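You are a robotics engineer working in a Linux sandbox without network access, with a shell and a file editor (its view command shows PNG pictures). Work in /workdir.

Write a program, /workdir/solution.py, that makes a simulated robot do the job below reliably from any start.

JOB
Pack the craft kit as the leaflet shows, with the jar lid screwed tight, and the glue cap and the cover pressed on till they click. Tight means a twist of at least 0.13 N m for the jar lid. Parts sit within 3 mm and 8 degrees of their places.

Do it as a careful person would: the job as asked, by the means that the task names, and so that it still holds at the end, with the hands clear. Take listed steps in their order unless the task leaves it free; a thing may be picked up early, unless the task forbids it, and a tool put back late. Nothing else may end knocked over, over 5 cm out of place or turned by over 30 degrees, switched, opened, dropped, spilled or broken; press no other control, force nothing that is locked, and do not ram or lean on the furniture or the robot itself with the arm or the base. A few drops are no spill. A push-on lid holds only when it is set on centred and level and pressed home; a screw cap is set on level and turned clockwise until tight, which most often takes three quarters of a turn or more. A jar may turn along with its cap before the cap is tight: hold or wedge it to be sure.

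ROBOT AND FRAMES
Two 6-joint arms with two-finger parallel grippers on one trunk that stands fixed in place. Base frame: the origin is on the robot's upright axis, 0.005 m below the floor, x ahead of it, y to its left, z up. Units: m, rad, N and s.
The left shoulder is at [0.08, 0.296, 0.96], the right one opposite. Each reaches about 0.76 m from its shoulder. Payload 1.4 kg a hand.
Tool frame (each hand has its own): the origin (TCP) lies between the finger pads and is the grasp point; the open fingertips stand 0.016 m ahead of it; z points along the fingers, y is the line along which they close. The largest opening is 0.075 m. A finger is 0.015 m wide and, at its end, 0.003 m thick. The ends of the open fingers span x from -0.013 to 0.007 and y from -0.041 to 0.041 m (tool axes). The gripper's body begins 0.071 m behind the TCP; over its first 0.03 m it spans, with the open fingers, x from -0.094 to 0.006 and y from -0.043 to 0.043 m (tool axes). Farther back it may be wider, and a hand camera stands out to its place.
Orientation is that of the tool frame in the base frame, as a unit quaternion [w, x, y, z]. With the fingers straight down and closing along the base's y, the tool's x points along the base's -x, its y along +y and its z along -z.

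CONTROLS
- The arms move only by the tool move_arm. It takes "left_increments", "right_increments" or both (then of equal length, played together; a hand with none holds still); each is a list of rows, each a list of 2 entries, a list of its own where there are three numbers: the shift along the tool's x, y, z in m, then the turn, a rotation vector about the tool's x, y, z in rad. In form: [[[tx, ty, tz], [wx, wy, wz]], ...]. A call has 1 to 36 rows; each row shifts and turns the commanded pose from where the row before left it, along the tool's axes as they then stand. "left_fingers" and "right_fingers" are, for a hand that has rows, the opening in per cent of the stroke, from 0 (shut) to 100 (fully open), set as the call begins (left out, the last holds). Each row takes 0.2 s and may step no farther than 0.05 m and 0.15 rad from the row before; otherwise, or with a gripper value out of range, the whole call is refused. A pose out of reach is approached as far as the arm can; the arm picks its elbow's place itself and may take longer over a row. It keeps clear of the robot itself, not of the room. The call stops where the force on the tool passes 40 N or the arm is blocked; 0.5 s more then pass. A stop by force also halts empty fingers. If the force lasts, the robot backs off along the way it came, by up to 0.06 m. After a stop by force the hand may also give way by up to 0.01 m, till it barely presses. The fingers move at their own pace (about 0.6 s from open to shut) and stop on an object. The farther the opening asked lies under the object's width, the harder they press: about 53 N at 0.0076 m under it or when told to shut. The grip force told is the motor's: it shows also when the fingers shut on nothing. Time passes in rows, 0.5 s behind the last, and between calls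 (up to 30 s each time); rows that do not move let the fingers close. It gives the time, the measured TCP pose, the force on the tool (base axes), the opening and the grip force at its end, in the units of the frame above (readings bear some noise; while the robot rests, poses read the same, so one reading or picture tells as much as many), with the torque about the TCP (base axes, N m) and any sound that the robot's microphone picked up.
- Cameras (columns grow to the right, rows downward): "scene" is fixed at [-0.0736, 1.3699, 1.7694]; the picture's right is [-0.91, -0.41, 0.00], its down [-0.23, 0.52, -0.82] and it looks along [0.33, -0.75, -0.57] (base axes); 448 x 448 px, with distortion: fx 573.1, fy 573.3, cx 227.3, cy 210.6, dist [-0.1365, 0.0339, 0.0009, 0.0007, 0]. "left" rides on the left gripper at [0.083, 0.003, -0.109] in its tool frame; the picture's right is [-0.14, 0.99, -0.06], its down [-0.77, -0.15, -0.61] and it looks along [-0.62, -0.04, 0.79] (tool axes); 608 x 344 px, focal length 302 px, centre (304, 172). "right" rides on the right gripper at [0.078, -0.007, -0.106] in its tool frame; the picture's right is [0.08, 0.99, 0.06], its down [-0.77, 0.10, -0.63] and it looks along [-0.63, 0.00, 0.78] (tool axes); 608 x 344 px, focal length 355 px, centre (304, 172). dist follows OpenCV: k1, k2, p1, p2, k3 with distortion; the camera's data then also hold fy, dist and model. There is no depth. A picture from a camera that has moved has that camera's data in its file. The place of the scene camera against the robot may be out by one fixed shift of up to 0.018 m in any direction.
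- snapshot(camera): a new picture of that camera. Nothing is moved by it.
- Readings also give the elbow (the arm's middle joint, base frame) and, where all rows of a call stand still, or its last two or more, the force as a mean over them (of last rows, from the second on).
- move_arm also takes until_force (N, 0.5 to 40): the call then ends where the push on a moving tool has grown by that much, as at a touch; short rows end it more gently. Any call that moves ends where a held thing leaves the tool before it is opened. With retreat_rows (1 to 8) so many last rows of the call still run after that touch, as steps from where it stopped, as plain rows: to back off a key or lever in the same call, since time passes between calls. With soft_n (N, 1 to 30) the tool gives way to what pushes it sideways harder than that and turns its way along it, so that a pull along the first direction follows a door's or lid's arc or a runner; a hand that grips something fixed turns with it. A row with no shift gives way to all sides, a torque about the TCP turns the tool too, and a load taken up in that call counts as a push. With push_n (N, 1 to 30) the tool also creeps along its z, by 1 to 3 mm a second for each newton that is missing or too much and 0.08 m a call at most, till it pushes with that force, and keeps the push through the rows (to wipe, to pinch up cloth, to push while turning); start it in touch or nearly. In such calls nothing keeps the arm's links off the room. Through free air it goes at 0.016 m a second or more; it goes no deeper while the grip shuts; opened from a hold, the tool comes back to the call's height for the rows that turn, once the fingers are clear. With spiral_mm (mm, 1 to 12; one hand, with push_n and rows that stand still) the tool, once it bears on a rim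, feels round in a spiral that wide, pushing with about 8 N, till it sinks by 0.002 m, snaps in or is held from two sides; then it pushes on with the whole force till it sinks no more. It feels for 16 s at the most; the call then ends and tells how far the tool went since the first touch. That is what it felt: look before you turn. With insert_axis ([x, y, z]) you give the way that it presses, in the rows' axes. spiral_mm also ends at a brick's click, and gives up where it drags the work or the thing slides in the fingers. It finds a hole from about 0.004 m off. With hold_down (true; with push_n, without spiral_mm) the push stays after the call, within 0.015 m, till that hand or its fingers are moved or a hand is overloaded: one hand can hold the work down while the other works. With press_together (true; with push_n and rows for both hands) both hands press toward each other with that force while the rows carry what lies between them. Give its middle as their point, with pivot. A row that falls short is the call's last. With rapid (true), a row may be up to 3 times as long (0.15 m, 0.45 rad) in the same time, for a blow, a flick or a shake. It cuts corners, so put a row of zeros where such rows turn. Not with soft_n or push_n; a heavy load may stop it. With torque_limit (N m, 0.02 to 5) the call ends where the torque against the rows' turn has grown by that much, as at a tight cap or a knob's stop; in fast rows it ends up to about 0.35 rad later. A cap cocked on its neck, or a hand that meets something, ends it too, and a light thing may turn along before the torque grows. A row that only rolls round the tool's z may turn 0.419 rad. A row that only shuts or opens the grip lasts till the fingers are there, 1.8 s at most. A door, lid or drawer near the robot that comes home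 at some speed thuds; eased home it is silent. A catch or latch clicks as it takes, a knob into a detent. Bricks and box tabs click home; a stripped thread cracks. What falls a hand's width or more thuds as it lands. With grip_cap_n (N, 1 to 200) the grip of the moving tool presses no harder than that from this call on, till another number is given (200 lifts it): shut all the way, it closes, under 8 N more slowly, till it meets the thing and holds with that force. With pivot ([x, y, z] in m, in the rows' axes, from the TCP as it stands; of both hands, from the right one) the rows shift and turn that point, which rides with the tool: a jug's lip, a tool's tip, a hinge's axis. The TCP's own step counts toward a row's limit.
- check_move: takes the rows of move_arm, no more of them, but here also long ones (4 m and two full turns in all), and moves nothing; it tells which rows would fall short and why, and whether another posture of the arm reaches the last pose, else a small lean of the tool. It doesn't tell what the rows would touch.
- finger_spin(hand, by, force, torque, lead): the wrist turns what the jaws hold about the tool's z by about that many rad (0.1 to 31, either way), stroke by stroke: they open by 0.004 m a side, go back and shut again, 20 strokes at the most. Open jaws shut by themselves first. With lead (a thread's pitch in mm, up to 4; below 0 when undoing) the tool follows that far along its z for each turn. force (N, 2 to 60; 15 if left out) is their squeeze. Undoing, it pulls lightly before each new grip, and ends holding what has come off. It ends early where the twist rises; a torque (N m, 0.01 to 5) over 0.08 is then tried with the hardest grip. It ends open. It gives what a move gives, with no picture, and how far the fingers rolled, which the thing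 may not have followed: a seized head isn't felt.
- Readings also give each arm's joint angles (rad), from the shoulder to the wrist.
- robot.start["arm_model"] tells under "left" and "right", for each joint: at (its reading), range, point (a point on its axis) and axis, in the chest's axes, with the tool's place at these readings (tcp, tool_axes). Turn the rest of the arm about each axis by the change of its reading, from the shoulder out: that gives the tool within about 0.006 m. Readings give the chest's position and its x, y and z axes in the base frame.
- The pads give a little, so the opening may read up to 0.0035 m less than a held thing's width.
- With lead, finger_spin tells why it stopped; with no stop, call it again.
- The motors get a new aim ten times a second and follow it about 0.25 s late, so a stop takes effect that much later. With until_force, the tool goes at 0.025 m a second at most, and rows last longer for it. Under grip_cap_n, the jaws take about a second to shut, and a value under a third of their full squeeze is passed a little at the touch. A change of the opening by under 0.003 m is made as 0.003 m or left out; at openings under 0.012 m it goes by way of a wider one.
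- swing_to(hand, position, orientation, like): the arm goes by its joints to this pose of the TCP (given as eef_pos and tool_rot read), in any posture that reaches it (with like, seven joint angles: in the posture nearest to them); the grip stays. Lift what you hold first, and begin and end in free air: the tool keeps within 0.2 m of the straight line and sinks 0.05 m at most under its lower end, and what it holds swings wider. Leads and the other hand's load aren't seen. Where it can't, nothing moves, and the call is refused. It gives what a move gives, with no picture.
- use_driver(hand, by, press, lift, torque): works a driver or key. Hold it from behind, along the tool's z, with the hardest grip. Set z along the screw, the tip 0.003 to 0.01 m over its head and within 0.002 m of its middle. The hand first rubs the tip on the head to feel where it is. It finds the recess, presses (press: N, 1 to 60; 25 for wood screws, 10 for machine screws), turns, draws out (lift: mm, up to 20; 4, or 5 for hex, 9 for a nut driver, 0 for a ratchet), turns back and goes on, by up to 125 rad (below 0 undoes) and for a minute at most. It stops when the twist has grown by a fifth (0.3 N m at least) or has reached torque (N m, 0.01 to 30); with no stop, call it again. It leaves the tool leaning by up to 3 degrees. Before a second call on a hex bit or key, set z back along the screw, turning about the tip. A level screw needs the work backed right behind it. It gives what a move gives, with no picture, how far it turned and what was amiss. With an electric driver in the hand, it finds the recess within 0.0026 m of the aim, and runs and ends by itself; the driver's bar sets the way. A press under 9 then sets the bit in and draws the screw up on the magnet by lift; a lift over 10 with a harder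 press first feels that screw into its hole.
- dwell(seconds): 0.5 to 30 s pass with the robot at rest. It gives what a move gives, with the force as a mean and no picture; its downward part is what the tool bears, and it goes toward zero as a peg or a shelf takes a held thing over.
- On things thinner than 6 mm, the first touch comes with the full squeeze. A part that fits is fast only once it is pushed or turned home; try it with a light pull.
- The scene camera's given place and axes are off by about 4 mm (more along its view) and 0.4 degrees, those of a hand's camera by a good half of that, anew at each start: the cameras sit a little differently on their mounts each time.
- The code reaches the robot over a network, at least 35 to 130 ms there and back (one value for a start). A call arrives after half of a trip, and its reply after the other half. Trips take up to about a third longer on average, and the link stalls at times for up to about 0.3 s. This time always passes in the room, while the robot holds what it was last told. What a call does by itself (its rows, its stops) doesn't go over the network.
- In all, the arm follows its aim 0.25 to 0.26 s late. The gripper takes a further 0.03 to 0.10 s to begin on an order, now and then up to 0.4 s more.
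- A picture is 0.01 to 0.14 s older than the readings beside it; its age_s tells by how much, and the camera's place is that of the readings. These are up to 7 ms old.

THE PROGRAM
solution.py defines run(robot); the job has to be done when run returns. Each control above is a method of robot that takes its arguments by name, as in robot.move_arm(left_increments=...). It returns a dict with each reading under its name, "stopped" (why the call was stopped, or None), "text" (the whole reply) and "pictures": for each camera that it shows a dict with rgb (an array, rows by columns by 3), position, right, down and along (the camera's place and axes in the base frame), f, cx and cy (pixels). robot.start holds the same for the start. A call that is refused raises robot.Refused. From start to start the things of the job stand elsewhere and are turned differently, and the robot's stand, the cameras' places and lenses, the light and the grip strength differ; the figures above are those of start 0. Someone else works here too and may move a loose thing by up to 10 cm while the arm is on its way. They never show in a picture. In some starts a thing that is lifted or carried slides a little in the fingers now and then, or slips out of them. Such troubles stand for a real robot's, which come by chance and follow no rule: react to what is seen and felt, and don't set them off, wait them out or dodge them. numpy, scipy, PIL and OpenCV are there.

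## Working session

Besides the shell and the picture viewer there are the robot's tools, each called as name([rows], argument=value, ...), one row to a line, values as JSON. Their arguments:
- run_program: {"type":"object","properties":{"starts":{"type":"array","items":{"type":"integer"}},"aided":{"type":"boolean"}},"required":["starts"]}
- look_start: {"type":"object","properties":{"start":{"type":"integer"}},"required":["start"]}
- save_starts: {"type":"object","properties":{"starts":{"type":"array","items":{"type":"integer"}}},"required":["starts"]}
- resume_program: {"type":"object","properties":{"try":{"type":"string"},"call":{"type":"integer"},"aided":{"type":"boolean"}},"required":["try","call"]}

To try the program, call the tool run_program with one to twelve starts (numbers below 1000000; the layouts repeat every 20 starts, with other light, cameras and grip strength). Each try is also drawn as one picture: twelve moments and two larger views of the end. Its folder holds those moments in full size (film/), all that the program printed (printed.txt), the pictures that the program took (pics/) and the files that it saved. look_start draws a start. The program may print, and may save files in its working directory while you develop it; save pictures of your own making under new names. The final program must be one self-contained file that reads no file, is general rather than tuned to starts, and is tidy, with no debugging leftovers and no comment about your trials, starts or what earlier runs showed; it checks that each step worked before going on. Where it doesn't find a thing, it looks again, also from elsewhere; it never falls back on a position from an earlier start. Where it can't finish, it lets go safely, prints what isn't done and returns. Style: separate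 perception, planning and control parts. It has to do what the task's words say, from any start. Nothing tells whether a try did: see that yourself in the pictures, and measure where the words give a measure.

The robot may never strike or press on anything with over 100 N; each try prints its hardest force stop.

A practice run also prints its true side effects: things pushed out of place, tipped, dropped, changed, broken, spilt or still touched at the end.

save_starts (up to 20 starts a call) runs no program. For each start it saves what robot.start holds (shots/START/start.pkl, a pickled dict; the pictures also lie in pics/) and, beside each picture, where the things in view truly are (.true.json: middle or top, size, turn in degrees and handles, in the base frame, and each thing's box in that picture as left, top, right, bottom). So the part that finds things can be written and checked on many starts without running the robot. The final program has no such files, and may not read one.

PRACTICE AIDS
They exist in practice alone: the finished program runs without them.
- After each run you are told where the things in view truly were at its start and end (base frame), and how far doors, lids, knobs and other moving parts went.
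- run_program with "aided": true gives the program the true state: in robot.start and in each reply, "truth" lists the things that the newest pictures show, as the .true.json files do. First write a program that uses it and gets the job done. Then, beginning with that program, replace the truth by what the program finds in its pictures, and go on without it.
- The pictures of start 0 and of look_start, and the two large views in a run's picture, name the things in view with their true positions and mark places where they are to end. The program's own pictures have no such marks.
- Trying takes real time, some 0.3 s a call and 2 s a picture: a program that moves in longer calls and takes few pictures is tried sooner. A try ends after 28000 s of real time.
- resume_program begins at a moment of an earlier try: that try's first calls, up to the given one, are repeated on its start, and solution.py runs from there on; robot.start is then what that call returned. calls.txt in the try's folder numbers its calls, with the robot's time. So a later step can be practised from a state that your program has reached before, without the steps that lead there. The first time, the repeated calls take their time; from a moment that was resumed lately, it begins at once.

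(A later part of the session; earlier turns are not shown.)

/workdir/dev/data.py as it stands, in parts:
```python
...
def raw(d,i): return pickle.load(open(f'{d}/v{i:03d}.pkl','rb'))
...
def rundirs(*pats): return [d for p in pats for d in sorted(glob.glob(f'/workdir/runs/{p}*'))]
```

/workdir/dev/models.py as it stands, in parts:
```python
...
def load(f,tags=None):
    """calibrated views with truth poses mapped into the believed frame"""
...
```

```bash
cd /workdir; cat src/s6_control.py
```

```text
# ======================================================================================
# Control
# ======================================================================================

STILL = [[0, 0, 0], [0, 0, 0]]
DEAD_BAND = np.array([0.0003, 0.0025, 0.0009, 0.0026, 0.0034, 0.0037])  # how far each joint trails its aim
GUARD_FORCE = 22  # N
HARDEST_GRIP = 200  # N
TIGHT = 0.14  # N m
TIGHTENING = [(34, 0.17), (35, 0.16), (36, 0.15), (36, TIGHT)]  # push (N) and twist (N m), as the jar keeps slipping
SCREWING = (2.5, 22)  # rad; a lid that binds sooner, or still doesn't after that, hasn't caught the thread
MOST_STEPS = 30  # for each part


class Setback(Exception):
    """A step didn't work out. weight is how many further steps that uses up."""

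    def __init__(self, reason, weight=2):
        super().__init__(reason)
        self.weight = weight


class Arms:
    """Motions of the two arms, in calibrated poses."""

    def __init__(self, robot, calibration):
        self.robot, self.calibration, self.readings = robot, calibration, robot.start
        self.slack = {hand: np.zeros(6) for hand in HANDS}
        self.push, self.clicked = 0.0, False

    def joints(self, hand):
        return backward(hand, tool_reading(self.readings, hand))

    def tool(self, hand):
        return self.calibration.tool_at(hand, self.joints(hand))

    def opening(self, hand):
        return self.readings[hand + "_opening"]

    def load(self, hand):
        """How hard the tool presses down. Along a stretched arm, the force read is mostly the joints' friction."""
        joints, force = self.joints(hand), np.array(self.readings[hand + "_wrist_force"])
        shoulder, _, wrist, _ = forward(hand, joints)[1]
        along = (wrist - shoulder) / norm((wrist - shoulder)[:2])
        return force[2] - (joints[2] < 0.8) * along[2] * (force[:2] @ along[:2])

    def look(self, hand):
        return self.calibration.place(View(self.robot.snapshot(camera=hand)["pictures"][hand], self.readings, hand))

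    def play(self, hand, rows, opening=None, **options):
        if opening is not None:
            options[hand + "_fingers"] = float(np.clip(100 * opening / FULL_OPENING, 0, 100))
        for k in range(0, len(rows), 36):
            try:
                self.readings = self.robot.move_arm(**{hand + "_increments": rows[k:k + 36]}, **options)
            except self.robot.Refused as refusal:
                raise Setback(f"refused: {refusal}") from refusal
            self.clicked |= bool(re.search("^heard.*(snap|click)", self.readings["text"], re.MULTILINE))
            if self.readings["stopped"]:
                raise Setback(self.readings["stopped"])

    def squeeze(self, hand, force):
        self.play(hand, [STILL] * 3, 0, grip_cap_n=force)

    def _aim(self, hand, aims, rest, **options):
        steps = [inverse(a) @ b for a, b in itertools.pairwise(forward(hand, aims)[0])]
        self.play(hand, [[s[:3, 3].tolist(), rotvec(s).tolist()] for s in steps] + [STILL] * rest, **options)

    def follow(self, hand, path, pace=0.04, swing=0.135, rest=1, **options):
        """Runs through the postures at up to pace metres and swing radians a row, easing in and out."""
        path = np.vstack([np.linspace(a, b, 4) for a, b in itertools.pairwise(path)])
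        twists = np.array([twist_between(a, b) for a, b in itertools.pairwise(forward(hand, path)[0])])
        gone = np.r_[0, np.cumsum(np.maximum(norm(twists[:, :3]) / pace, norm(twists[:, 3:]) / swing) + 1e-9)]
        speeds = np.r_[0.3, 0.7, np.ones(int(gone[-1]) - 1), 0.7, 0.3] if gone[-1] > 1 else np.ones(1)
        stops = np.r_[0, np.cumsum(speeds)] * gone[-1] / speeds.sum()
        path = np.stack([np.interp(stops, gone, column) for column in path.T], -1)
        aims = [path[0] + self.slack[hand]]
        for before, joints in itertools.pairwise(path):
            self.slack[hand] = np.clip(self.slack[hand] + 4 * (joints - before), -DEAD_BAND, DEAD_BAND)
            aims.append(joints + self.slack[hand])
        self._aim(hand, aims + self.push * give(hand, path), rest, **options)

    def straight(self, hand, *targets, pace=0.015, **options):
        poses = [nudged(a, t * twist_between(a, b)) for a, b in itertools.pairwise([self.tool(hand), *targets])
                 for t in np.linspace(0, 1, 6)]
        path = self.calibration.joints_for(hand, np.array(poses))
        self.follow(hand, [self.joints(hand), *limited(path[1:] + self.joints(hand) - path[0])], pace, **options)

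    def lift(self, hand, height, **options):
        self.straight(hand, shifted(self.tool(hand), UP * height), **options)

    def reach(self, hand, target, tolerance, **options):
        """Goes straight to a pose in free air and makes up for what the soft joints leave."""
        for gain in (1, 0.8, 0.7, 0.6):
            self.straight(hand, nudged(self.tool(hand), gain * twist_between(self.tool(hand), target)), **options)
            miss = twist_between(self.tool(hand), target)
            if norm(miss[:3] * [1, 1, 0.6]) < tolerance and norm(miss[3:]) < 12 * tolerance:
                return
        if norm(miss[:3]) > 0.005:
            raise Setback("the hand doesn't get to its place")

    def turn(self, hand, centre, angle, **options):
        """Turns about the upright through a point of the tool; returns whether a torque limit ended that, and where."""
        start, stopped = self.tool(hand), False
        axis = frame(apply(start, centre))
        try:
            self.straight(hand, *(axis @ upright(0, 0, 0, share * angle) @ inverse(axis) @ start
                                  for share in np.linspace(0.1, 1, 10)), swing=0.1, **options)
        except Setback as stop:
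            if "torque grew" not in str(stop):
                raise
            stopped = True
        return stopped, yaw_of(self.tool(hand) @ inverse(start))

    def bear(self, hand, force):
        """Presses straight down with this force on what the tool touches, or nearly touches."""
        for _ in range(11):
            joints, change = self.joints(hand), np.clip(force - self.load(hand), -12, 7)
            if abs(change) < 2:
                break
            self._aim(hand, joints + np.outer(self.load(hand) + np.linspace(0, change, 3), give(hand, joints)), 3)
        self.push = force

    def ease(self, hand):
        if self.load(hand) > 5:
            self.bear(hand, 2.5)
        self.push = 0.0


class Packer:
    """Carries the leaflet's steps out."""

    def __init__(self, robot):
        self.scene = Scene()
        self.calibration, self.space = self.scene.calibration, Space(self.scene)
        self.planner, self.arms = Planner(self.scene, self.space), Arms(robot, self.calibration)
        self.working, self.given_up = None, set()
        self.screwed = 0.0

    # ---- getting about and looking

    def travel(self, hand, joints, opening=None, pace=0.045):
        if self.working not in (None, hand):
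            self.park()
        scene, self.working = self.scene, hand
        load = scene.hull(scene.held, scene.in_hand) if scene.held else np.zeros((0, 3))
        path, short = self.space.route(hand, self.arms.joints(hand), limited(joints),
                                       self.arms.opening(hand) if opening is None else opening, load)
        if short > 0.02:
            raise Setback("no clear way")
        self.arms.follow(hand, path, pace, rest=2, opening=opening)

    def park(self):
        if self.working:
            self.travel(self.working, parked(self.working), 0.02)
        self.working = None

    def begin(self):
        """Parks the arms and measures the fingertips, against another background if they don't show well."""
        for hand in HANDS:
            views = [self.arms.look(hand)]
            for roll in (0, 0.7, -0.7):
                self.arms.follow(hand, [self.arms.joints(hand), parked(hand, roll)], rest=2)
                views.append(self.arms.look(hand))
                if self.calibration.see_fingers(views):
                    break
            if roll:
                self.arms.follow(hand, [self.arms.joints(hand), parked(hand)])

    def look_from(self, hand, joints):
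        self.travel(hand, joints, 0.003)
        return self.arms.look(hand)

    def observe(self, hand):
        """Looks, and returns the poses of the base and the loose parts that show."""
        view = self.arms.look(hand)
        base = self.scene.observe_base(view)
        return {BASE: None if base is None else level(base), **self.scene.observe_loose(view)}

    def survey(self):
        """Looks all over the table for the base and the missing parts."""
        scene = self.scene
        views = [self.look_from(hand, joints) for hand, joints in self.planner.lookouts()]
        self.calibration.see_table(views)
        if not scene.base_found:
            scene.find_base(views)
        if not scene.base_found:
            raise Setback("the base doesn't show", 6)
        scene.find_parts([self.calibration.place(view) for view in views], scene.missing())
        self.space.learn()

    def search(self, part):
        """Looks for a part round where it was last."""
        place, views = self.scene.lost[part], []
        for hand, joints in self.planner.lookouts_on(place):
            views.append(self.look_from(hand, joints))
            base = self.scene.observe_base(views[-1])
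            if base is not None and part not in FASTENED and self.scene.observe_seated(views[-1], part, base):
                return
            self.scene.find_parts(views, [part], around(place))
            if part in self.scene.loose:
                return

    def inspect(self, parts):
        """Makes sure that these parts sit in their seats."""
        scene, doubts = self.scene, dict.fromkeys(parts, 0)
        for hand, joints in self.planner.lookouts_on(self.calibration.base[:3, 3]):
            view = self.look_from(hand, joints)
            base = scene.observe_base(view)
            for part in list(doubts) if base is not None else ():
                verdict = scene.observe_seated(view, part, base)
                doubts[part] += verdict is False
                if verdict:
                    del doubts[part]
            if not doubts:
                return
        wrong = [part for part, count in doubts.items() if count > 1]
        for part in wrong:
            scene.lose(part, scene.seat(part))
        if wrong:
            raise Setback(f"the {wrong[0].name} isn't in its seat")

    # ---- taking and leaving

    def locate(self, move):
        """Looks at the part that the hand is near, and returns its pose if all is still about as planned."""
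        before, seen = dict(self.scene.loose), self.observe(move.hand)
        if move.part in self.scene.seated and seen[BASE] is not None:
            seen[move.part] = self.scene.seat(move.part, seen[BASE])
        if seen.get(move.part) is None:
            self.scene.lose(move.part, move.start)
            raise Setback(f"the {move.part.name} isn't where it was")
        pose = turned_like(move.part, seen[move.part], move.start)
        change = twist_between(move.start, pose)
        if norm(change[:3]) > 0.012 or norm(change[3:]) > 0.15:
            raise Setback(f"the {move.part.name} has moved")
        for other, at in before.items():
            if other not in self.scene.loose or norm((self.scene.loose[other] - at)[:3, 3]) > 0.025:
                raise Setback(f"the {other.name} has moved", 0)
        return pose

    def holds(self, move):
        """Whether anything is between the shut fingers; a part that has slid may hang by its neck."""
        return 0.005 < self.arms.opening(move.hand) < move.hold.width * self.scene.size + 0.006

    def grip(self, move):
        """Shuts the fingers on the part and returns its pose."""
        hand, arms = move.hand, self.arms
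        standoff = self.planner.standoff(move.part, move.hold, move.start @ move.grasp)
        self.travel(hand, self.calibration.joints_for(hand, shifted(move.start @ move.grasp, standoff)),
                    self.planner.opening(move.hold))
        arms.reach(hand, shifted(self.locate(move) @ move.grasp, standoff - 0.008 * unit(standoff)), 0.0015)
        pose = self.locate(move)
        self.shut_on(move, pose)
        return pose

    def shut_on(self, move, pose):
        self.arms.reach(move.hand, pose @ move.grasp, 0.0012, pace=0.005, rest=2, until_force=GUARD_FORCE)
        self.arms.squeeze(move.hand, move.part.squeeze)
        if abs(self.arms.opening(move.hand) + 0.001 - move.hold.width * self.scene.size) > 0.0045:
            raise Setback(f"the fingers missed the {move.part.name}")

    def take(self, move):
        """Grips the part, once more if the first grip is seen to be too far off for seating it, and lifts it."""
        scene, arms, hand = self.scene, self.arms, move.hand
        pose = self.grip(move)
        scene.observe_grip(arms.look(hand), move.part, pose, move.grasp)
        if move.kind == "seat" and norm((inverse(scene.in_hand) - move.grasp)[:3, 3] * [0.5, 0.5, 1]) > 0.0018:
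            pose = arms.tool(hand) @ scene.in_hand
            arms.play(hand, [STILL] * 2, self.planner.opening(move.hold))
            self.shut_on(move, pose)
            scene.observe_grip(arms.look(hand), move.part, pose, move.grasp)
        arms.lift(hand, 0.025, pace=0.008, rest=2)
        scene.observe_held(arms.look(hand))

    def carry(self, move, height):
        """Brings the held part over its goal."""
        tool = shifted(move.goal, UP * height) @ inverse(self.scene.in_hand)
        self.travel(move.hand, self.calibration.joints_for(move.hand, tool), pace=0.03)
        if not self.holds(move):
            raise Setback(f"the {move.part.name} has slipped out")

    def let_go(self, move):
        arms, hand = self.arms, move.hand
        arms.ease(hand)
        self.scene.held = None
        arms.play(hand, [STILL] * 2, self.planner.opening(move.hold) - 0.006 * (move.kind == "seat"))
        tool = arms.tool(hand)
        arms.straight(hand, shifted(tool, self.planner.standoff(move.part, move.hold, tool)), pace=0.008, rest=2)

    def set_down(self, move):
        arms, scene = self.arms, self.scene
        self.carry(move, 0.025)
        view = arms.look(move.hand)
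        scene.observe_base(view)
        scene.observe_held(view)
        arms.reach(move.hand, shifted(move.goal, UP * 0.006) @ inverse(scene.in_hand), 0.0015, pace=0.005,
                   until_force=GUARD_FORCE)
        arms.straight(move.hand, shifted(move.goal, UP * -0.002) @ inverse(scene.in_hand), pace=0.003)
        scene.loose[move.part] = move.goal
        self.let_go(move)
        self.observe(move.hand)

    # ---- the kinds of move

    def relay(self, move):
        """Carries a part to a resting place."""
        self.take(move)
        self.set_down(move)

    def slide(self, move):
        """Grips the base and draws it over the table."""
        arms, hand, lift = self.arms, move.hand, UP * 0.002
        self.grip(move)
        try:
            arms.straight(hand, shifted(arms.tool(hand), lift), shifted(move.goal @ move.grasp, lift), pace=0.008)
        finally:
            self.calibration.loosen_base(0.01, arms.tool(hand) @ inverse(move.grasp))
        self.let_go(move)
        self.observe(hand)

    def drag(self, move):
        """Draws a thing that can't be gripped where it is with the closed fingertips."""
        scene, arms, hand = self.scene, self.arms, move.hand
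        self.travel(hand, self.calibration.joints_for(hand, shifted(move.start @ move.grasp, UP * 0.025)), 0.0)
        tool, pull = self.locate(move) @ move.grasp, (move.goal - move.start)[:3, 3]
        arms.reach(hand, shifted(tool, UP * 0.003), 0.0015, pace=0.005)
        arms.bear(hand, 5)
        arms.straight(hand, shifted(arms.tool(hand), pull), pace=0.005)
        arms.ease(hand)
        arms.lift(hand, 0.04, pace=0.01, rest=2)
        scene.lose(move.part, move.goal)
        if move.part is not BASE:
            self.search(move.part)
            if (scene.loose.get(move.part, move.goal) - move.start)[:3, 3] @ unit(pull) < 0.006:
                raise Setback(f"the {move.part.name} didn't come along", 0)

    def seat(self, move):
        """Takes a part and puts it in its place in the kit."""
        part, scene = move.part, self.scene
        self.take(move)
        self.insert(move)
        scene.seated[part] = scene.place(part)
        if part in (CAP, COVER):
            scene.fast.add(part)
        self.screwed = 0.0
        self.let_go(move)
        if part not in scene.fast:
            self.confirm(move)

    def screw(self, move):
        """One clockwise stroke on the lid.

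        Once the lid binds, the hand bears down to hold the jar still. It has to meet the full twist twice, and then
        turns on a little.
        """
        arms, hand, pose = self.arms, move.hand, self.grip(move)
        centre, left = (inverse(arms.tool(hand)) @ pose)[:3, 3] * [1, 0, 1], -yaw_of(inverse(move.start) @ move.goal)
        hard, tight = TIGHTENING[int(np.clip((self.screwed - 10) / 2, 0, len(TIGHTENING) - 1))]
        arms.squeeze(hand, HARDEST_GRIP)
        stops = 0
        for push, twist, most in ((14, 0.05, left), (hard, tight, left), (hard, TIGHT, 0.6), (hard, 0.22, 0.7)):
            arms.bear(hand, push)
            stopped, gone = arms.turn(hand, centre, -min(left, most), torque_limit=twist)
            stops, left, self.screwed = stops + stopped, left + gone, self.screwed - gone
            if not stopped or left < 0.6:
                break
        arms.ease(hand)
        if stops > 2 and self.screwed < SCREWING[0] or self.screwed > SCREWING[1]:
            arms.bear(hand, 14)
            arms.turn(hand, centre, -yaw_of(inverse(move.start) @ move.goal) - left + 0.3)
            arms.ease(hand)
            self.scene.unseat(LID)
            raise Setback("the lid hasn't caught the thread")
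        if stops > 2 and self.scene.fingertips_over(arms.look(hand), LID) > -0.0015:
            self.scene.fast.add(LID)
        self.let_go(move)
        self.confirm(move)

    # ---- putting a part into its seat

    def gauge(self, move, sunk=False):
        """Looks at the held part and its seat; returns the tool, the part and the seat as they appear."""
        scene, view = self.scene, self.arms.look(move.hand)
        base = scene.observe_base(view)
        rim_merges = move.part is COVER and (view.tool @ scene.in_hand)[2, 3] < self.calibration.table + 0.04
        if base is None or not (rim_merges or scene.observe_held(view, sunk) or sunk):
            raise Setback(f"lost sight of the {move.part.name} or its seat")
        pose = view.tool @ scene.in_hand
        seat = turned_like(move.part, scene.seat(move.part, base), pose)
        if norm((seat - move.goal)[:3, 3]) > 0.02:
            raise Setback("the base has moved")
        return view.tool, pose, seat

    def line_up(self, move, offset, tolerance):
        """Corrects by sight till the part hangs level at this offset from its seat; returns the tool pose for that."""
        for attempt in range(7):
            tool, pose, seat = self.gauge(move)
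            target, rim = shifted(seat, offset), move.part.shape.rim * self.scene.size
            aim, misses = target @ inverse(pose) @ tool, apply(target, rim) - apply(pose, rim)
            if norm(misses * [1, 1, 0.45]).max() < tolerance * (1 + 0.15 * attempt):
                return aim
            self.arms.reach(move.hand, aim, tolerance, pace=0.005, until_force=GUARD_FORCE)
        raise Setback(f"the {move.part.name} can't be lined up")

    def sink(self, move, aim, height):
        """Lowers the tool to aim; returns whether the part is felt and seen to reach this height over its seat."""
        arms, hand, size = self.arms, move.hand, self.scene.size
        above = shifted(aim, UP * ((arms.tool(hand) - aim)[2, 3] - 0.0015))
        arms.straight(hand, above, shifted(aim, UP * -0.002), pace=0.003, rest=2)
        felt, entry = (arms.tool(hand) - aim)[2, 3], min(move.part.entry, 12) * size
        self.calibration.loosen_base(0.001)
        _, pose, seat = self.gauge(move, sunk=True)
        seen = apply(inverse(seat) @ pose, move.part.shape.rim * size)[:, 2] - height
        return felt < 0.0025 and seen.max() < 0.63 * entry and np.ptp(seen) < 0.46 * entry

    def insert(self, move):
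        """Lowers the part into its seat. Further attempts aim off along the line of sight, the least sure direction."""
        part, hand, arms = move.part, move.hand, self.arms
        entry, rest = part.entry * self.scene.size, {LID: 0.0045, CAP: 0.0015, COVER: 0.002}.get(part, 0)
        hover, stages = entry + 0.003, (entry - 0.003, rest) if part is SPOOL else (rest,)
        self.carry(move, 0.075 if part is COVER else entry + 0.02)
        for aside in (0, 0, 0.0015, -0.0015):
            if part is COVER:
                self.line_up(move, UP * 0.072, 0.003)
            ahead = unit(np.cross(arms.tool(hand)[:3, 1], UP))
            aim = self.line_up(move, UP * hover + aside * ahead, 0.0011 if part is COVER else 0.0008)
            sunk = all(self.sink(move, shifted(aim, UP * (height - hover)), height) for height in stages)
            if sunk and (part not in (CAP, COVER) or self.press_home(move)):
                return
            arms.ease(hand)
            arms.lift(hand, (aim - arms.tool(hand))[2, 3] + 0.003, pace=0.006)
        raise Setback(f"the {part.name} doesn't go in")

    def press_home(self, move):
        """Presses harder and harder till there is a click; returns whether there was one."""
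        for force in (6, 12, 18, 24, 29, 33):
            if not self.arms.clicked:
                if force > 0.6 * move.part.squeeze:
                    self.arms.squeeze(move.hand, force / 0.6)
                self.arms.bear(move.hand, force)
        return self.arms.clicked

    def confirm(self, move):
        """Looks whether the part that was just let go sits right, from other sides too if that is in doubt."""
        view = self.arms.look(move.hand)
        base = self.scene.observe_base(view)
        if base is None or not self.scene.observe_seated(view, move.part, base):
            self.inspect([move.part])

    # ---- the job

    def execute(self, move):
        self.arms.clicked = False
        try:
            getattr(self, move.kind)(move)
        except Setback:
            self.planner.failures.append((move.hand, (move.goal if self.scene.held else move.start) @ move.grasp))
            self.recover(move)
            raise

    def recover(self, move):
        """Leaves the hand empty and raised; a part that it still holds goes back to where it was taken."""
        scene, arms, hand = self.scene, self.arms, move.hand
        arms.ease(hand)
        if scene.held and self.holds(move):
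            try:
                arms.lift(hand, 0.07 if move.part is COVER else 0.03, pace=0.008)
                return self.set_down(move._replace(kind="relay", goal=move.start))
            except Setback as setback:
                print(setback)
        if scene.held:
            scene.lose(move.part, arms.tool(hand))
        if self.working == hand:
            arms.play(hand, [STILL] * 2, self.planner.opening(move.hold) if move.hold else 0)
            arms.lift(hand, 0.04, pace=0.01)

    def step(self, part):
        """Does the next thing that this part needs."""
        scene = self.scene
        if scene.base_found:
            for other in scene.missing():
                if other in scene.lost and (other is part or other not in self.given_up):
                    self.search(other)
        for _ in range(2):
            if not scene.base_found or part in scene.missing() or set(scene.missing()) - self.given_up:
                self.survey()
        self.given_up = set(scene.missing())
        if part in self.given_up:
            raise Setback(f"the {part.name} doesn't show", 12)
        if part not in scene.undone():
            return
        move = self.planner.next_move(part)
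        if not move:
            self.survey()
            raise Setback(f"no way to get at the {part.name}", 10)
        if part is COVER and move.kind == "seat":
            self.inspect([other for other in scene.seated if other not in CARRIER.values()])
        self.execute(move)

    def pack(self):
        self.begin()
        budget = dict.fromkeys(PARTS, MOST_STEPS)
        while (undone := self.scene.undone()) and budget[undone[0]] > 0:
            try:
                budget[undone[0]] -= 1
                self.step(undone[0])
            except Setback as setback:
                budget[undone[0]] -= setback.weight
                print(setback)
        self.park()


def run(robot):
    packer = Packer(robot)
    try:
        packer.pack()
    except Setback as setback:
        print(setback)
    undone = packer.scene.undone()
    print("Not done: " + ", ".join(part.name for part in undone) if undone else "The kit is packed.")
```

```bash
cd /workdir/dev; cat cases.py; cat t_pal.py; cat data.py; cat ../src/s3_calib.py; cat hooks.py
```

```text
# single views (start pictures and survey pictures) placed in the true frame, with the true poses of the parts
from data import *
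import json,os,multiprocessing as mp
from scipy.optimize import least_squares
np.set_printoptions(suppress=True,precision=2,linewidth=200)
CH={}
for f in glob.glob('/workdir/shots/*/pics/*.true.json'):
    c=[t['centre'][:2] for t in json.load(open(f))['things'] if t['name']=='chalk pastel']
    if len(c)==4: CH[int(f.split('/')[3])%20]=np.array(c)
NT={n:p for p,n in TN.items()}
def load(key):
    d,i=key
    if 'shots' in d:
        st=pickle.load(open(d+'/start.pkl','rb')); v=View(st['pictures'][i],st,i); v.rgb=st['pictures'][i]['rgb']; v.truth=json.load(open(f'{d}/pics/000_{i}.true.json'))['things']; v.n=int(d.split('/')[-1])
    else: v=get(d,i,False)[0]; v.n=int(d.split('start')[-1])
    return v
def make(key):
    v=load(key)
    if 'shots' in key[0]: C=Calibration(); C.see_fingers([v]); C.place(v)
    T=[t for t in v.truth or [] if 'box' in t and (t['name'] in NT or t['name']=='chalk pastel')]
    U=[t for t in T if min(t['box'][:2])>0 and t['box'][2]<607 and t['box'][3]<343 and not t['name'].startswith('kit')]
    if len(U)<2: return None
    tool,mount=v.tool,inverse(v.tool)@v.camera; cam=v.camera; P=np.array([t['centre'] for t in U]); B=np.array([t['box'] for t in U]); B=(B[:,:2]+B[:,2:])/2-0.5
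    def res(x): v.camera=nudged(cam,x); return np.r_[(v.pixels(P)-B).ravel()/1.5,x/([0.008]*3+[0.06]*3)]
    cam=nudged(cam,least_squares(res,np.zeros(6),loss='soft_l1',x_scale=0.01).x)
    table=np.median([t['foot_top_z'][0] for t in T]); poses={}; S=[]
    for t in T:
        p=NT.get(t['name'])
        if p is None:
            e=norm(CH[v.n%20]-t['centre'][:2]); p=CHALKS[e.argmin()]
            if e.min()>0.01: continue
        poses[p.name]=upright(*t['centre'][:2],table,np.radians(t['yaw'])); S.append((max(t['size'][:2]),max(p.shape.outline[:2])))
    S=np.array(S); return dict(key=key,tool=cam@inverse(mount),mount=mount,table=table,size=S[:,0].sum()/S[:,1].sum(),poses=poses)
def case(c):
    v=load(c['key']); v.place(c['tool'],c['mount']); sc=Scene(); C=sc.calibration; C.state[C.SCALE]=c['size']/MM; C.state[32]=c['table']
    C.loosen_base(0,c['poses'].get('base',upright(5,5,0)))
    pts=np.vstack([p[:3,3]+ring(r,0) for n,p in c['poses'].items() if n not in('base','cover') for r in(0.045,0.06,0.075)]); px=v.pixels(pts)
    v.table_rgb=np.median(sample(v.image,px)[v.within(px,v.free)],0); set_table(v,v.table_rgb)
    return v,sc
def set_table(v,rgb):
    if hasattr(v,'table_tone'): v.table_tone=tones_of(rgb)
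    else: v.table_colour=rgb
def colours(c):
    v,sc=case(c); out=[]
    l=np.log(v.image+8)-np.log(v.table_rgb+8); m=(v.free>0)&(abs(l[...,0]-l[...,1])<.14)&(abs(l[...,2]-l[...,1])<.22)&(abs(l.mean(2))<.5); tab=np.median(v.image[m],0)
    for n,pose in c['poses'].items():
        p=N[n]
        if norm((pose-v.camera)[:3,3])>0.62: continue
        if p is BASE: patches=[('base',np.vstack([spots((10,22),(-55,-20,20,55),17),spots((70,100),(-50,45),17),spots([-55],(25,55),17)]))]; s=None
        else:
            s=sc.sight(v,p,pose,6); patches=p.patches
            if s.share<0.85 or norm((s.pose-pose)[:3,3])>0.007: continue
            pose=s.pose
        yaw=np.array([yaw_of(pose)]) if p.period else facing(v,pose[None,:3,3])
        for col,pts in patches:
            px=v.pixels(posed(pts*sc.size,pose[None,:3,3],yaw))[0]; ok=v.within(px,v.free)
            if ok.any(): out.append((v.n,v.hand,n,col,sample(v.image,px)[ok],tab,s and s.quality))
    out.append((v.n,v.hand,'table','table',v.image[m][::2001],tab,None))
    return out
if __name__=='__main__':
    K=[(d,h) for d in glob.glob('/workdir/shots/*') for h in HANDS]; J={}
    for d in rundirs('02[2-9]','0[34]'):
        if os.path.exists(d+'/v020.pkl') and raw(d,1)['st']['left_opening']>0.07 and raw(d,5)['truth']: J[d.split('start')[-1]]=d
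    K+=[(d,survey_ids(d)[k]) for d in J.values() for k in(1,3,6,7,9,11,14,15)]
    with mp.Pool(2) as P:
        CS=[c for c in P.map(make,K) if c]; pickle.dump(CS,open('/workdir/dev/cases.pkl','wb'))
        R=sum(P.map(colours,CS),[]); pickle.dump(R,open('/workdir/dev/colours.pkl','wb'))
    print(len(J),len(CS),len(R),len({r[0] for r in R}),len(CH))
import pickle,numpy as np,cv2,sys
R=pickle.load(open('colours.pkl','rb'))
def rep(c,t,k):
    x=c/t; l=np.log(x+k); return np.stack([l[...,0]-l[...,1],l[...,2]-l[...,1],np.log(x.mean(-1)+k)-np.log(1+k)],-1)*(1+k)
T=[]
for k in(0.05,0.4):
    row=[]
    for a,b in((0,1),(0,2),(1,2)):
        im=np.full((520,560,3),255,np.uint8)
        for r in R:
            if r[3].startswith('not'): continue
            x=np.median(rep(r[4],r[5],k),0); col=np.clip(np.median(r[4],0)/r[5]*[160,150,125],0,235)
            cv2.circle(im,(int(280+x[a]*200),int(170-x[b]*220)),1,tuple(map(int,col[::-1])),-1)
        cv2.rectangle(im,(0,0),(559,519),(0,0,0)); row.append(im)
    T.append(np.hstack(row))
cv2.imwrite('/workdir/v/a.png',np.vstack(T))
# views of aided runs with the true poses of the parts (through the base fit)
from models import *
TN={STAMP:'stamp block',SPOOL:'yarn spool',ROLL:'sticker roll',BOTTLE:'glue bottle',JAR:'glitter jar',CAP:'bottle cap',LID:'jar lid',COVER:'kit cover',BASE:'kit base'}
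N={p.name:p for p in PARTS+[BASE]}
def fits(d):
    F=[]; f=open(d+'/fits.pkl','rb')
    try:
        while 1: F.append(pickle.load(f))
    except EOFError: return F
def scene_of(st):
    sc=Scene(); C=sc.calibration
    C.state,C.covariance,C.mounts=st['state'].copy(),st['cov'].copy(),st['mounts']; sc.loose={N[n]:x for n,x in st['loose'].items()}; sc.seated={N[n]:x for n,x in st['seated'].items()}
    sc.base_found=True; sc.fast={N[n] for n in st['fast']}; sc.held=N.get(st['held']); sc.in_hand=st['in_hand']; return sc
def raw(d,i): return pickle.load(open(f'{d}/v{i:03d}.pkl','rb'))
@functools.cache
def tints(d):
    C=Calibration(); C.see_table([get(d,i,False)[0] for i in survey_ids(d)]); return C.table_tones
def survey_ids(d):
    k=next(i for i in range(1,8) if raw(d,i)['st'][raw(d,i)['cam']+'_opening']<0.02); return range(k,k+16)
def get(d,i,tint=True):
    s=raw(d,i); s['pic']['rgb']=cv2.imdecode(s['pic']['rgb'],1); v=View(s['pic'],s['st'],s['cam']); v.rgb=s['pic']['rgb']; v.id=i; v.truth=s['truth']
    sc=scene_of(s['state']); sc.calibration.table_tones=tints(d) if tint else {}; sc.calibration.place(v); return v,sc
def true_in_base(v,part,near):
    b=[t for t in v.truth if t['name']=='kit base']; ts=[t for t in v.truth if t['name']==TN.get(part,'chalk pastel')]
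    if not b or not ts: return None,None
    b=b[0]; B=upright(*b['centre'][:2],(b['foot_top_z'][0]+b['centre'][2]-b['size'][2]/2)/2,np.radians(b['yaw']))
    P=[(inverse(B)@upright(*t['centre'][:2],(t['centre'][2]+sum(t['foot_top_z']))/3-t['size'][2]/2,np.radians(t['yaw'])),t) for t in ts]
    return min(P,key=lambda p:norm((p[0]-near)[:3,3]))
def rundirs(*pats): return [d for p in pats for d in sorted(glob.glob(f'/workdir/runs/{p}*'))]
class Calibration:
    """Kalman filter over the arms' errors, the kit's scale and the base's pose, fed with sightings of the base."""

    ARM = {"left": slice(0, 12), "right": slice(12, 24)}  # joint offsets, sag per lever, camera turn
    TRUNK, BASE, SCALE = slice(24, 30), slice(30, 34), 34
    CHEST = frame((0, 0, 0.96))
    PLAY = np.diag(np.square([0.001, 0.0012, 0.001, 0.003, 0.003, 0.003]))

    def __init__(self):
        arm = [0] * 6 + [0.01, 0.01, 0.05] + [0] * 3
        arm_spread = [0.012] * 3 + [0.04, 0.03, 0.03] + [0.015, 0.015, 0.05] + [0.003] * 3
        self.state = np.array(2 * arm + [0, 0, 0, 0, -0.01, 0] + [0.5, 0, 0.74, 0] + [0.97])
        self.covariance = np.diag(np.square(2 * arm_spread + [0.01, 0.004, 0.003, 0.006, 0.01, 0.003] +
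                                            [1, 1, 0.015, 3] + [0.03]))
        self.mounts, self.table_tones = {}, {}

    @property
    def base(self):
        return upright(*self.state[self.BASE])

    @property
    def table(self):
        return self.state[self.BASE][2]

    @property
    def size(self):
        """Metres per nominal millimetre of the kit."""
        return self.state[self.SCALE] * MM

    def _trunk(self, state):
        return nudged(self.CHEST, state[self.TRUNK]) @ inverse(self.CHEST)

    def _joint_errors(self, hand, joints, state):
        arm = state[self.ARM[hand]]
        tool, chain = forward(hand, joints)
        middle = tool[..., :3, 3] + tool[..., :3, :3] @ [-0.03, 0, -0.12]
        levers = ((middle[..., None, :] - chain[..., :3, :]) * turns(2, joints[..., 0])[..., None, :, 0]).sum(-1)
        return arm[:6] + (levers * arm[6:9]) @ np.eye(6)[1:4]

    def tool_at(self, hand, joints, state=None):
        """Where the tool truly is at these joint readings."""
        state = self.state if state is None else state
        return self._trunk(state) @ forward(hand, joints + self._joint_errors(hand, joints, state))[0]

    def joints_for(self, hand, poses):
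        """The joint readings at which the tool truly is at these poses."""
        joints = backward(hand, inverse(self._trunk(self.state)) @ poses)
        readings = joints - self._joint_errors(hand, joints - self.state[self.ARM[hand]][:6], self.state)
        readings[..., 2] *= joints[..., 2] > 0
        return readings

    def _rig(self, view, state):
        mount = frame(axes=rot(state[self.ARM[view.hand]][9:])) @ self.mounts.get(view.hand, view.given_mount)
        return self.tool_at(view.hand, view.joints, state), mount

    def place(self, view):
        view.place(*self._rig(view, self.state))
        view.table_tone = self.table_tones.get(view.hand)
        return view

    def see_table(self, views):
        """Measures each camera's colour cast on the table in front of the robot."""
        points = spots(np.linspace(0.28, 0.65, 40), np.linspace(-0.4, 0.4, 80), self.table)
        for hand in HANDS:
            colours = [sample(view.image, pixels)[view.within(pixels, view.free)]
                       for view in views if view.hand == hand for pixels in [view.pixels(points)]]
            self.table_tones[hand] = np.median(tones_of(np.vstack(colours)), 0)

    def see_fingers(self, views):
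        """Measures where a hand's camera sits against the open fingertips; returns whether they were made out."""
        fingers, fits = Shape(disc(1), 0, 1.0), []
        for side in (-1, 1):
            fingers.lines(*((np.array(FINGERTIP) + [0, views[0].opening / 2 / MM, 0]) * [1, side, 1]))
        for view in views:
            view.place(np.eye(4), view.given_mount)
            view.free[:] = 1
            for depth in np.linspace(-0.008, 0.008, 5):
                guess = frame(depth * view.camera[:3, 2])
                fit = Fit(view, fingers, MM, guess, [0.003] * 3 + [1e-5] * 3, search=20)
                fits.append(Fit(view, fingers, MM, fit.pose, [0.003] * 3 + [1e-5] * 3))
        best = max(fits, key=lambda fit: fit.quality)
        self.mounts[best.view.hand] = inverse(best.pose) @ best.view.given_mount
        return best.quality > 0.74

    def loosen_base(self, spread, pose=None):
        """Allows for the base having moved by about this much, to the pose if one is given."""
        index = self.BASE.start + np.array([0, 1, 3])
        if pose is not None:
            self.state[index] = pose[0, 3], pose[1, 3], yaw_of(pose)
        self.covariance[index, index] += np.square([spread, spread, 8 * spread])

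    def see_base(self, view, fit, gate=60):
        """Takes a sighting in, unless it is at odds with what is known."""
        seen = inverse(view.camera) @ fit.pose

        def miss(state):
            tool, mount = self._rig(view, state)
            scaled = frame(seen[:3, 3] * state[self.SCALE] * MM / fit.size, seen[:3, :3])
            return twist_between(upright(*state[self.BASE]), tool @ mount @ scaled)

        lever = np.eye(6)
        lever[:3, 3:] = np.cross(np.eye(3), fit.pose[:3, 3] - view.camera[:3, 3]).T
        noise, state = fit.covariance + lever @ self.PLAY @ lever.T, self.state
        for _ in range(2):
            here = miss(state)
            slope = np.array([miss(state + step) - here for step in 1e-4 * np.eye(len(state))]).T / 1e-4
            surprise = -here - slope @ (self.state - state)
            weight = np.linalg.inv(slope @ self.covariance @ slope.T + noise)
            gain = self.covariance @ slope.T @ weight
            state = self.state + gain @ surprise
        if surprise @ weight @ surprise > gate:
            return False
        covariance = self.covariance - gain @ slope @ self.covariance
        self.state, self.covariance = state, (covariance + covariance.T) / 2
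        return True


# dev only: logs to log.txt, keeps views (views.pkl) and planner states (state_CALL.pkl)
import pickle,time,traceback
np.set_printoptions(suppress=True,precision=1,linewidth=220)
_H=dict(n=0,pic=0,f=None,depth=0)
def LOG(*a):
    if _H['f'] is None: _H['f']=open('log.txt','w',buffering=1)
    print(*a,file=_H['f'])
def TW(a,b): return twist_between(a,b)*([1000]*3+[57.3]*3)
class _R:
    def __init__(s,r): s.r=r; s.start=r.start; s.Refused=r.Refused
    def __getattr__(s,name):
        def f(**kw):
            _H['n']+=1; r=getattr(s.r,name)(**kw)
            if name=='snapshot':
                _H['pic']+=1; _H['last']=r; LOG(f"  #{_H['n']} pic {_H['pic']}"); return r
            h=kw.get('hand') or ('left' if 'left_increments' in kw else 'right')
            ex=' | '.join(l for l in r['text'].split('\n') if not l.startswith(('time','left_','right_','chest','left joints allow','right joints allow','head')))
            o={k:v for k,v in kw.items() if not k.endswith(('increments','axis','fingers'))}
            LOG(f"  {'!' if ex else ''}#{_H['n']} {name[:4]} {h[0]} n{len(kw.get(h+'_increments',[]))} t{r.get('time')}",np.array(r[h+'_eef_pos'])*1000,'F',np.array(r[h+'_wrist_force']),'Mz',r[h+'_moment'][2],'o',r[h+'_opening'],o or '',ex)
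            return r
        return f
def _wrap(cls,name,after=None,before=None):
    g=getattr(cls,name)
    def f(s,*a,**k):
        if before: before(s,*a,**k)
        r=g(s,*a,**k)
        if after: after(s,r,*a,**k)
        return r
    setattr(cls,name,f)
def _look(s,v,h):
    v.id=_H['pic']; pic=dict(_H['last']['pictures'][h]); pic['rgb']=cv2.imencode('.png',pic['rgb'])[1]
    pickle.dump(dict(pic=pic,st={k:x for k,x in s.readings.items() if k not in('pictures','truth','text')},cam=h,truth=_H['last'].get('truth'),state=_state(_H['P'])),open(f'v{v.id:03d}.pkl','wb'))
_wrap(Arms,'look',_look)
def _f0(s,h,path,*a,**k): _H['f0']=(h,s.joints(h),path[-1].copy(),s.slack[h].copy(),_H['n'])
def _f1(s,r,h,*a,**k): pickle.dump((*_H['f0'],s.slack[h].copy(),s.joints(h),s.push,s.load(h),k.get('rest',1)),open('follow.pkl','ab'))
_wrap(Arms,'follow',_f1,_f0)
_SH={id(p.shape):p.name for p in PARTS+[BASE]}
def _fit(s,r,*a,**k):
    sh=s.shape.members[0][0] if isinstance(s.shape,Group) else s.shape
    if _H['depth'] or not s.count or id(sh) not in _SH: return
    LOG(f"    fit {s.view.id} {_SH[id(sh)]} q{s.quality:.2f} c{getattr(s,'colours',1):.2f} sh{s.share:.2f} n{s.count}",TW(s.guess,s.pose))
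    pickle.dump((s.view.id,_SH[id(sh)],inverse(s.view.camera)@s.pose,s.size),open('fits.pkl','ab'))
_wrap(Sighting,'__init__',_fit); _wrap(Fit,'__init__',lambda s,r,*a,**k:type(s) is Fit and _fit(s,r))
def _in(s,*a,**k): _H['depth']+=1
def _out(s,r,*a,**k):
    _H['depth']-=1
    if len(a)>1: LOG(' FIND',{p.name:(s.loose[p][:2,3]*1000).round().tolist() if p in s.loose else None for p in a[1]})
_wrap(Scene,'find_parts',_out,_in); _wrap(Scene,'find_base',_out,_in)
def _state(P):
    sc=P.scene; C=sc.calibration
    return dict(state=C.state.copy(),cov=C.covariance.copy(),mounts=C.mounts,tt=dict(C.table_tones),loose={p.name:x for p,x in sc.loose.items()},seated={p.name:x for p,x in sc.seated.items()},held=sc.held and sc.held.name,in_hand=sc.in_hand,fast=[p.name for p in sc.fast],foot=P.space.footprints,working=P.working)
def _ex(s,m):
    pickle.dump(_state(s),open(f"state_{_H['n']}.pkl",'wb'))
    LOG(f"MOVE @{_H['n']} {m.part.name} {m.kind} {m.hand} lean{np.arccos(min(1,-m.grasp[2,2]))*57:.0f} w{m.hold and m.hold.width} cost{m.cost:.1f}",m.start[:2,3]*1000,m.goal[:2,3]*1000,f'cpu{time.process_time():.0f}')
_wrap(Packer,'execute',before=_ex)
_TN={STAMP:'stamp block',SPOOL:'yarn spool',ROLL:'sticker roll',BOTTLE:'glue bottle',JAR:'glitter jar',CAP:'bottle cap',LID:'jar lid',COVER:'kit cover',BASE:'kit base'}
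def TRUE(part):
    T=_H['last'].get('truth') or []; b=[t for t in T if t['name']=='kit base']; ts=[t for t in T if t['name']==_TN.get(part,'chalk pastel')]
    if not b or not ts: return ''
    b=b[0]; R=rot(UP*np.radians(b['yaw'])); k=b['size'][0]/0.24
    d,t=min(((((np.array(t['centre'])-b['centre'])@R*1000-part.seat*k)[:2],t) for t in ts),key=lambda x:norm(x[0]))
    return f"TRUE {d} z{(np.array(t['foot_top_z'])-b['foot_top_z'][0])*1000-part.seat[2]*k} tilt{t['tilt']} yaw{t['yaw']-b['yaw']}"
_wrap(Packer,'gauge',lambda s,r,m,**a:LOG(' gauge'+'S'*len(a),TW(r[2],r[1]),TRUE(m.part)))
_wrap(Packer,'execute',lambda s,r,m:m.kind in('seat','screw','press') and LOG(' DONE',m.part.name,TRUE(m.part),*([round(s.screwed,1),LID in s.scene.fast]*(m.kind=='screw'))))
_wrap(Scene,'observe_seated',lambda s,r,v,p,b:LOG(' seated' if r else ' DOUBT',p.name,r,TRUE(p)))
_wrap(Scene,'fingertips_over',lambda s,r,*a:LOG(f' gauge tips {r*1000:.1f}'))
_wrap(Fit,'departure',lambda s,r:LOG(f'    dep {r:.2f}'))
_si=Setback.__init__
def _sb(s,*a): LOG('SETBACK' if 'torque grew' not in a[0] else ' torque',*a); _si(s,*a)
Setback.__init__=_sb
def restore(P,st):
    N={p.name:p for p in PARTS}; C=P.calibration; sc=P.scene
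    C.state,C.covariance,C.mounts=st['state'].copy(),st['cov'].copy(),st['mounts']; sc.loose={N[n]:x for n,x in st['loose'].items()}; sc.seated={N[n]:(st['seated'][n] if isinstance(st['seated'],dict) else N[n].seat) for n in st['seated']}; sc.base_found=True
    C.table_tones=st.get('tt') or dict.fromkeys(HANDS,np.array([0.07,-0.18,5.0]))
    sc.fast={N[n] for n in st.get('fast',['glue cap'])}; sc.held=N.get(st['held']); sc.in_hand=st['in_hand']; P.space.footprints=st['foot']; P.space.learn(); P.working=st['working']
def MAIN(P): P.pack()
def run(robot):
    _H.update(n=0,pic=0,f=None,depth=0); P=_H['P']=Packer(_R(robot))
    try: MAIN(P)
    except Exception: LOG('CRASH',traceback.format_exc()); print(traceback.format_exc()[-400:])
    LOG('END',[p.name for p in P.scene.undone()],f'cpu{time.process_time():.0f}')
```

```bash
cd /workdir/dev; cat > t_.py <<'E'
from data import *
d=rundirs('046')[0]; print(d); s=raw(d,8); print(s['truth'][:2])
import json
print(json.load(open(glob.glob('/workdir/shots/1000/pics/*left.true.json')[0]))['things'][:1])
print(len(rundirs('0')), sum(os.path.exists(d+'/v020.pkl') for d in rundirs('0')) if (os:=__import__('os')) else 0)
from collections import Counter
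print(Counter(d.split('/')[-1][:3] for d in rundirs('0') if os.path.exists(d+'/v020.pkl')))
E
python t_.py; cat models.py; df -h /workdir | tail -1; ls /workdir/runs/046_start211 | grep -v '^v[0-9]' | head -30
```

```text
/workdir/runs/046_start207
[{'name': 'kit base', 'centre': [0.481, 0.108, 0.753], 'size': [0.234, 0.146, 0.04], 'yaw': 118.0, 'tilt': 0, 'foot_top_z': [0.733, 0.773]}, {'name': 'chalk pastel', 'centre': [0.421, 0.299, 0.741], 'size': [0.015, 0.064, 0.015], 'yaw': 169.0, 'tilt': 0, 'foot_top_z': [0.733, 0.748]}]
[{'name': 'kit base', 'centre': [0.588, 0.074, 0.764], 'size': [0.228, 0.143, 0.039], 'yaw': -92.0, 'tilt': 0, 'foot_top_z': [0.745, 0.784], 'box': [195, 215, 268, 281]}]
144 102
Counter({'031': 12, '040': 12, '042': 12, '046': 12, '029': 10, '028': 8, '024': 6, '025': 6, '023': 5, '022': 4, '044': 3, '011': 1, '013': 1, '014': 1, '015': 1, '018': 1, '019': 1, '020': 1, '021': 1, '026': 1, '027': 1, '039': 1, '041': 1})
# parametric shapes for bundle fitting (dev only)
import glob
for f_ in sorted(glob.glob('/workdir/src/s*.py')): exec(compile(open(f_).read(),f_,'exec'))
import pickle,glob
def base_shape_g(g):
    s=Shape((240,150,12.5),41,3.0).block((240,g['H'],g['rl']),0,g['zl']).block((g['dw'],g['dh'],g['rd']),g['zl'],g['zd'])
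    rim=g['zd']-g['ch']
    for i in range(4):
        at=(g['s0']+i*g['sp'],g['sy']); s.pocket((g['sw'],g['sl'],0),g['zf'],rim,at).loops((g['kw'],g['kl'],0),g['zf'],at=at)
    s.pocket((g['qw'],g['qw'],0),g['zf'],rim,(g['qx'],g['qy']))
    for k in 'jb': s.pocket(disc(g[k+'r']),g['zf'],rim,(g[k+'x'],g[k+'y']))
    for k in 'ph':
        at=(g[k+'x'],g[k+'y']); r=g[k+'r']; s.cone(r,g['zd'],r,g[k+'z'],at).loops(disc(r),g['zd'],g[k+'z'],at=at)
    return s
GB=dict(H=150,rl=12.5,zl=4.5,dw=226.4,dh=136.2,rd=6.5,zd=17,zf=10,s0=-92,sp=33,sy=-26,sw=16.6,sl=67.6,kw=12.2,kl=56.4,ch=1.2,qx=45,qy=-40,qw=31.6,jx=-22,jy=40,jr=18.8,bx=-85,by=40,br=13.8,px=40,py=41,pr=3.8,pz=40,hx=84,hy=-1,hr=11.3,hz=28.2)
def finger_shape(g,o):
    s=Shape(2,2,0,0,1,1.0)
    for sy in(-1,1):
        s.lines(*[(x,sy*(o*500+y),z) for x,y,z in[(g['ax'],0,-10),(g['bx'],0,g['tz']),(g['cx'],0,g['tz']),(g['cx'],g['dy'],g['tz']),(g['cx'],g['ey'],-12)]])
    return s
GF=dict(ax=-26.8,bx=-6.6,cx=5.3,dy=2.7,ey=7.8,tz=16)
def draw(v,shape,size,pose,im=None,k=2,col=(0,0,255),mask=None):
    if im is None: im=cv2.resize(v.image[:,:,::-1],None,fx=k,fy=k,interpolation=cv2.INTER_CUBIC).clip(0,255).astype(np.uint8)
    P=shape.edges(apply(inverse(pose),v.camera[:3,3])/size)[:,:3]; U=v.pixels(apply(pose,P*size))
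    for u in U[v.within(U,v.free if mask is None else mask)]: cv2.circle(im,tuple(np.round(((u+.5)*k-.5)*16).astype(int)),10,col,-1,cv2.LINE_AA,4)
    return im
def load(f,tags=None):
    """calibrated views with truth poses mapped into the believed frame"""
    S=pickle.load(open(f,'rb')); C=Calibration(); C.state,C.mounts=pickle.load(open('/workdir/dev/calib.pkl','rb'))[f]; V=[]
    t=[t for s in S for t in s['truth'] if t['name']=='kit base'][0]; G=C.base@inverse(upright(*t['centre'][:2],t['foot_top_z'][0],np.radians(t['yaw'])))
    for s in S:
        if s['cam']=='scene' or (tags and s['tag'] not in tags): continue
        v=C.place(View(s['pic'],s['st'],s['cam'])); v.tag=s['tag']
        v.truth=[(t['name'],G@upright(*t['centre'][:2],t['foot_top_z'][0],np.radians(t.get('yaw') or 0))) for t in s['truth']]
        for n,p in v.truth: p[2,3]=C.table
        V.append(v)
    return C,V
TN={'stamp block':STAMP,'yarn spool':SPOOL,'sticker roll':ROLL,'glue bottle':BOTTLE,'glitter jar':JAR,'bottle cap':CAP,'jar lid':LID,'kit cover':COVER,'kit base':BASE,'chalk pastel':CHALKS[0]}
/dev/vda        252G   14G   68G  17% /
calls.txt
film
film.png
fits.pkl
follow.pkl
log.txt
pics
printed.txt
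solution.py
state_106.pkl
state_129.pkl
state_147.pkl
state_166.pkl
state_197.pkl
state_216.pkl
state_242.pkl
state_261.pkl
state_299.pkl
state_323.pkl
state_341.pkl
state_73.pkl
state_83.pkl
```

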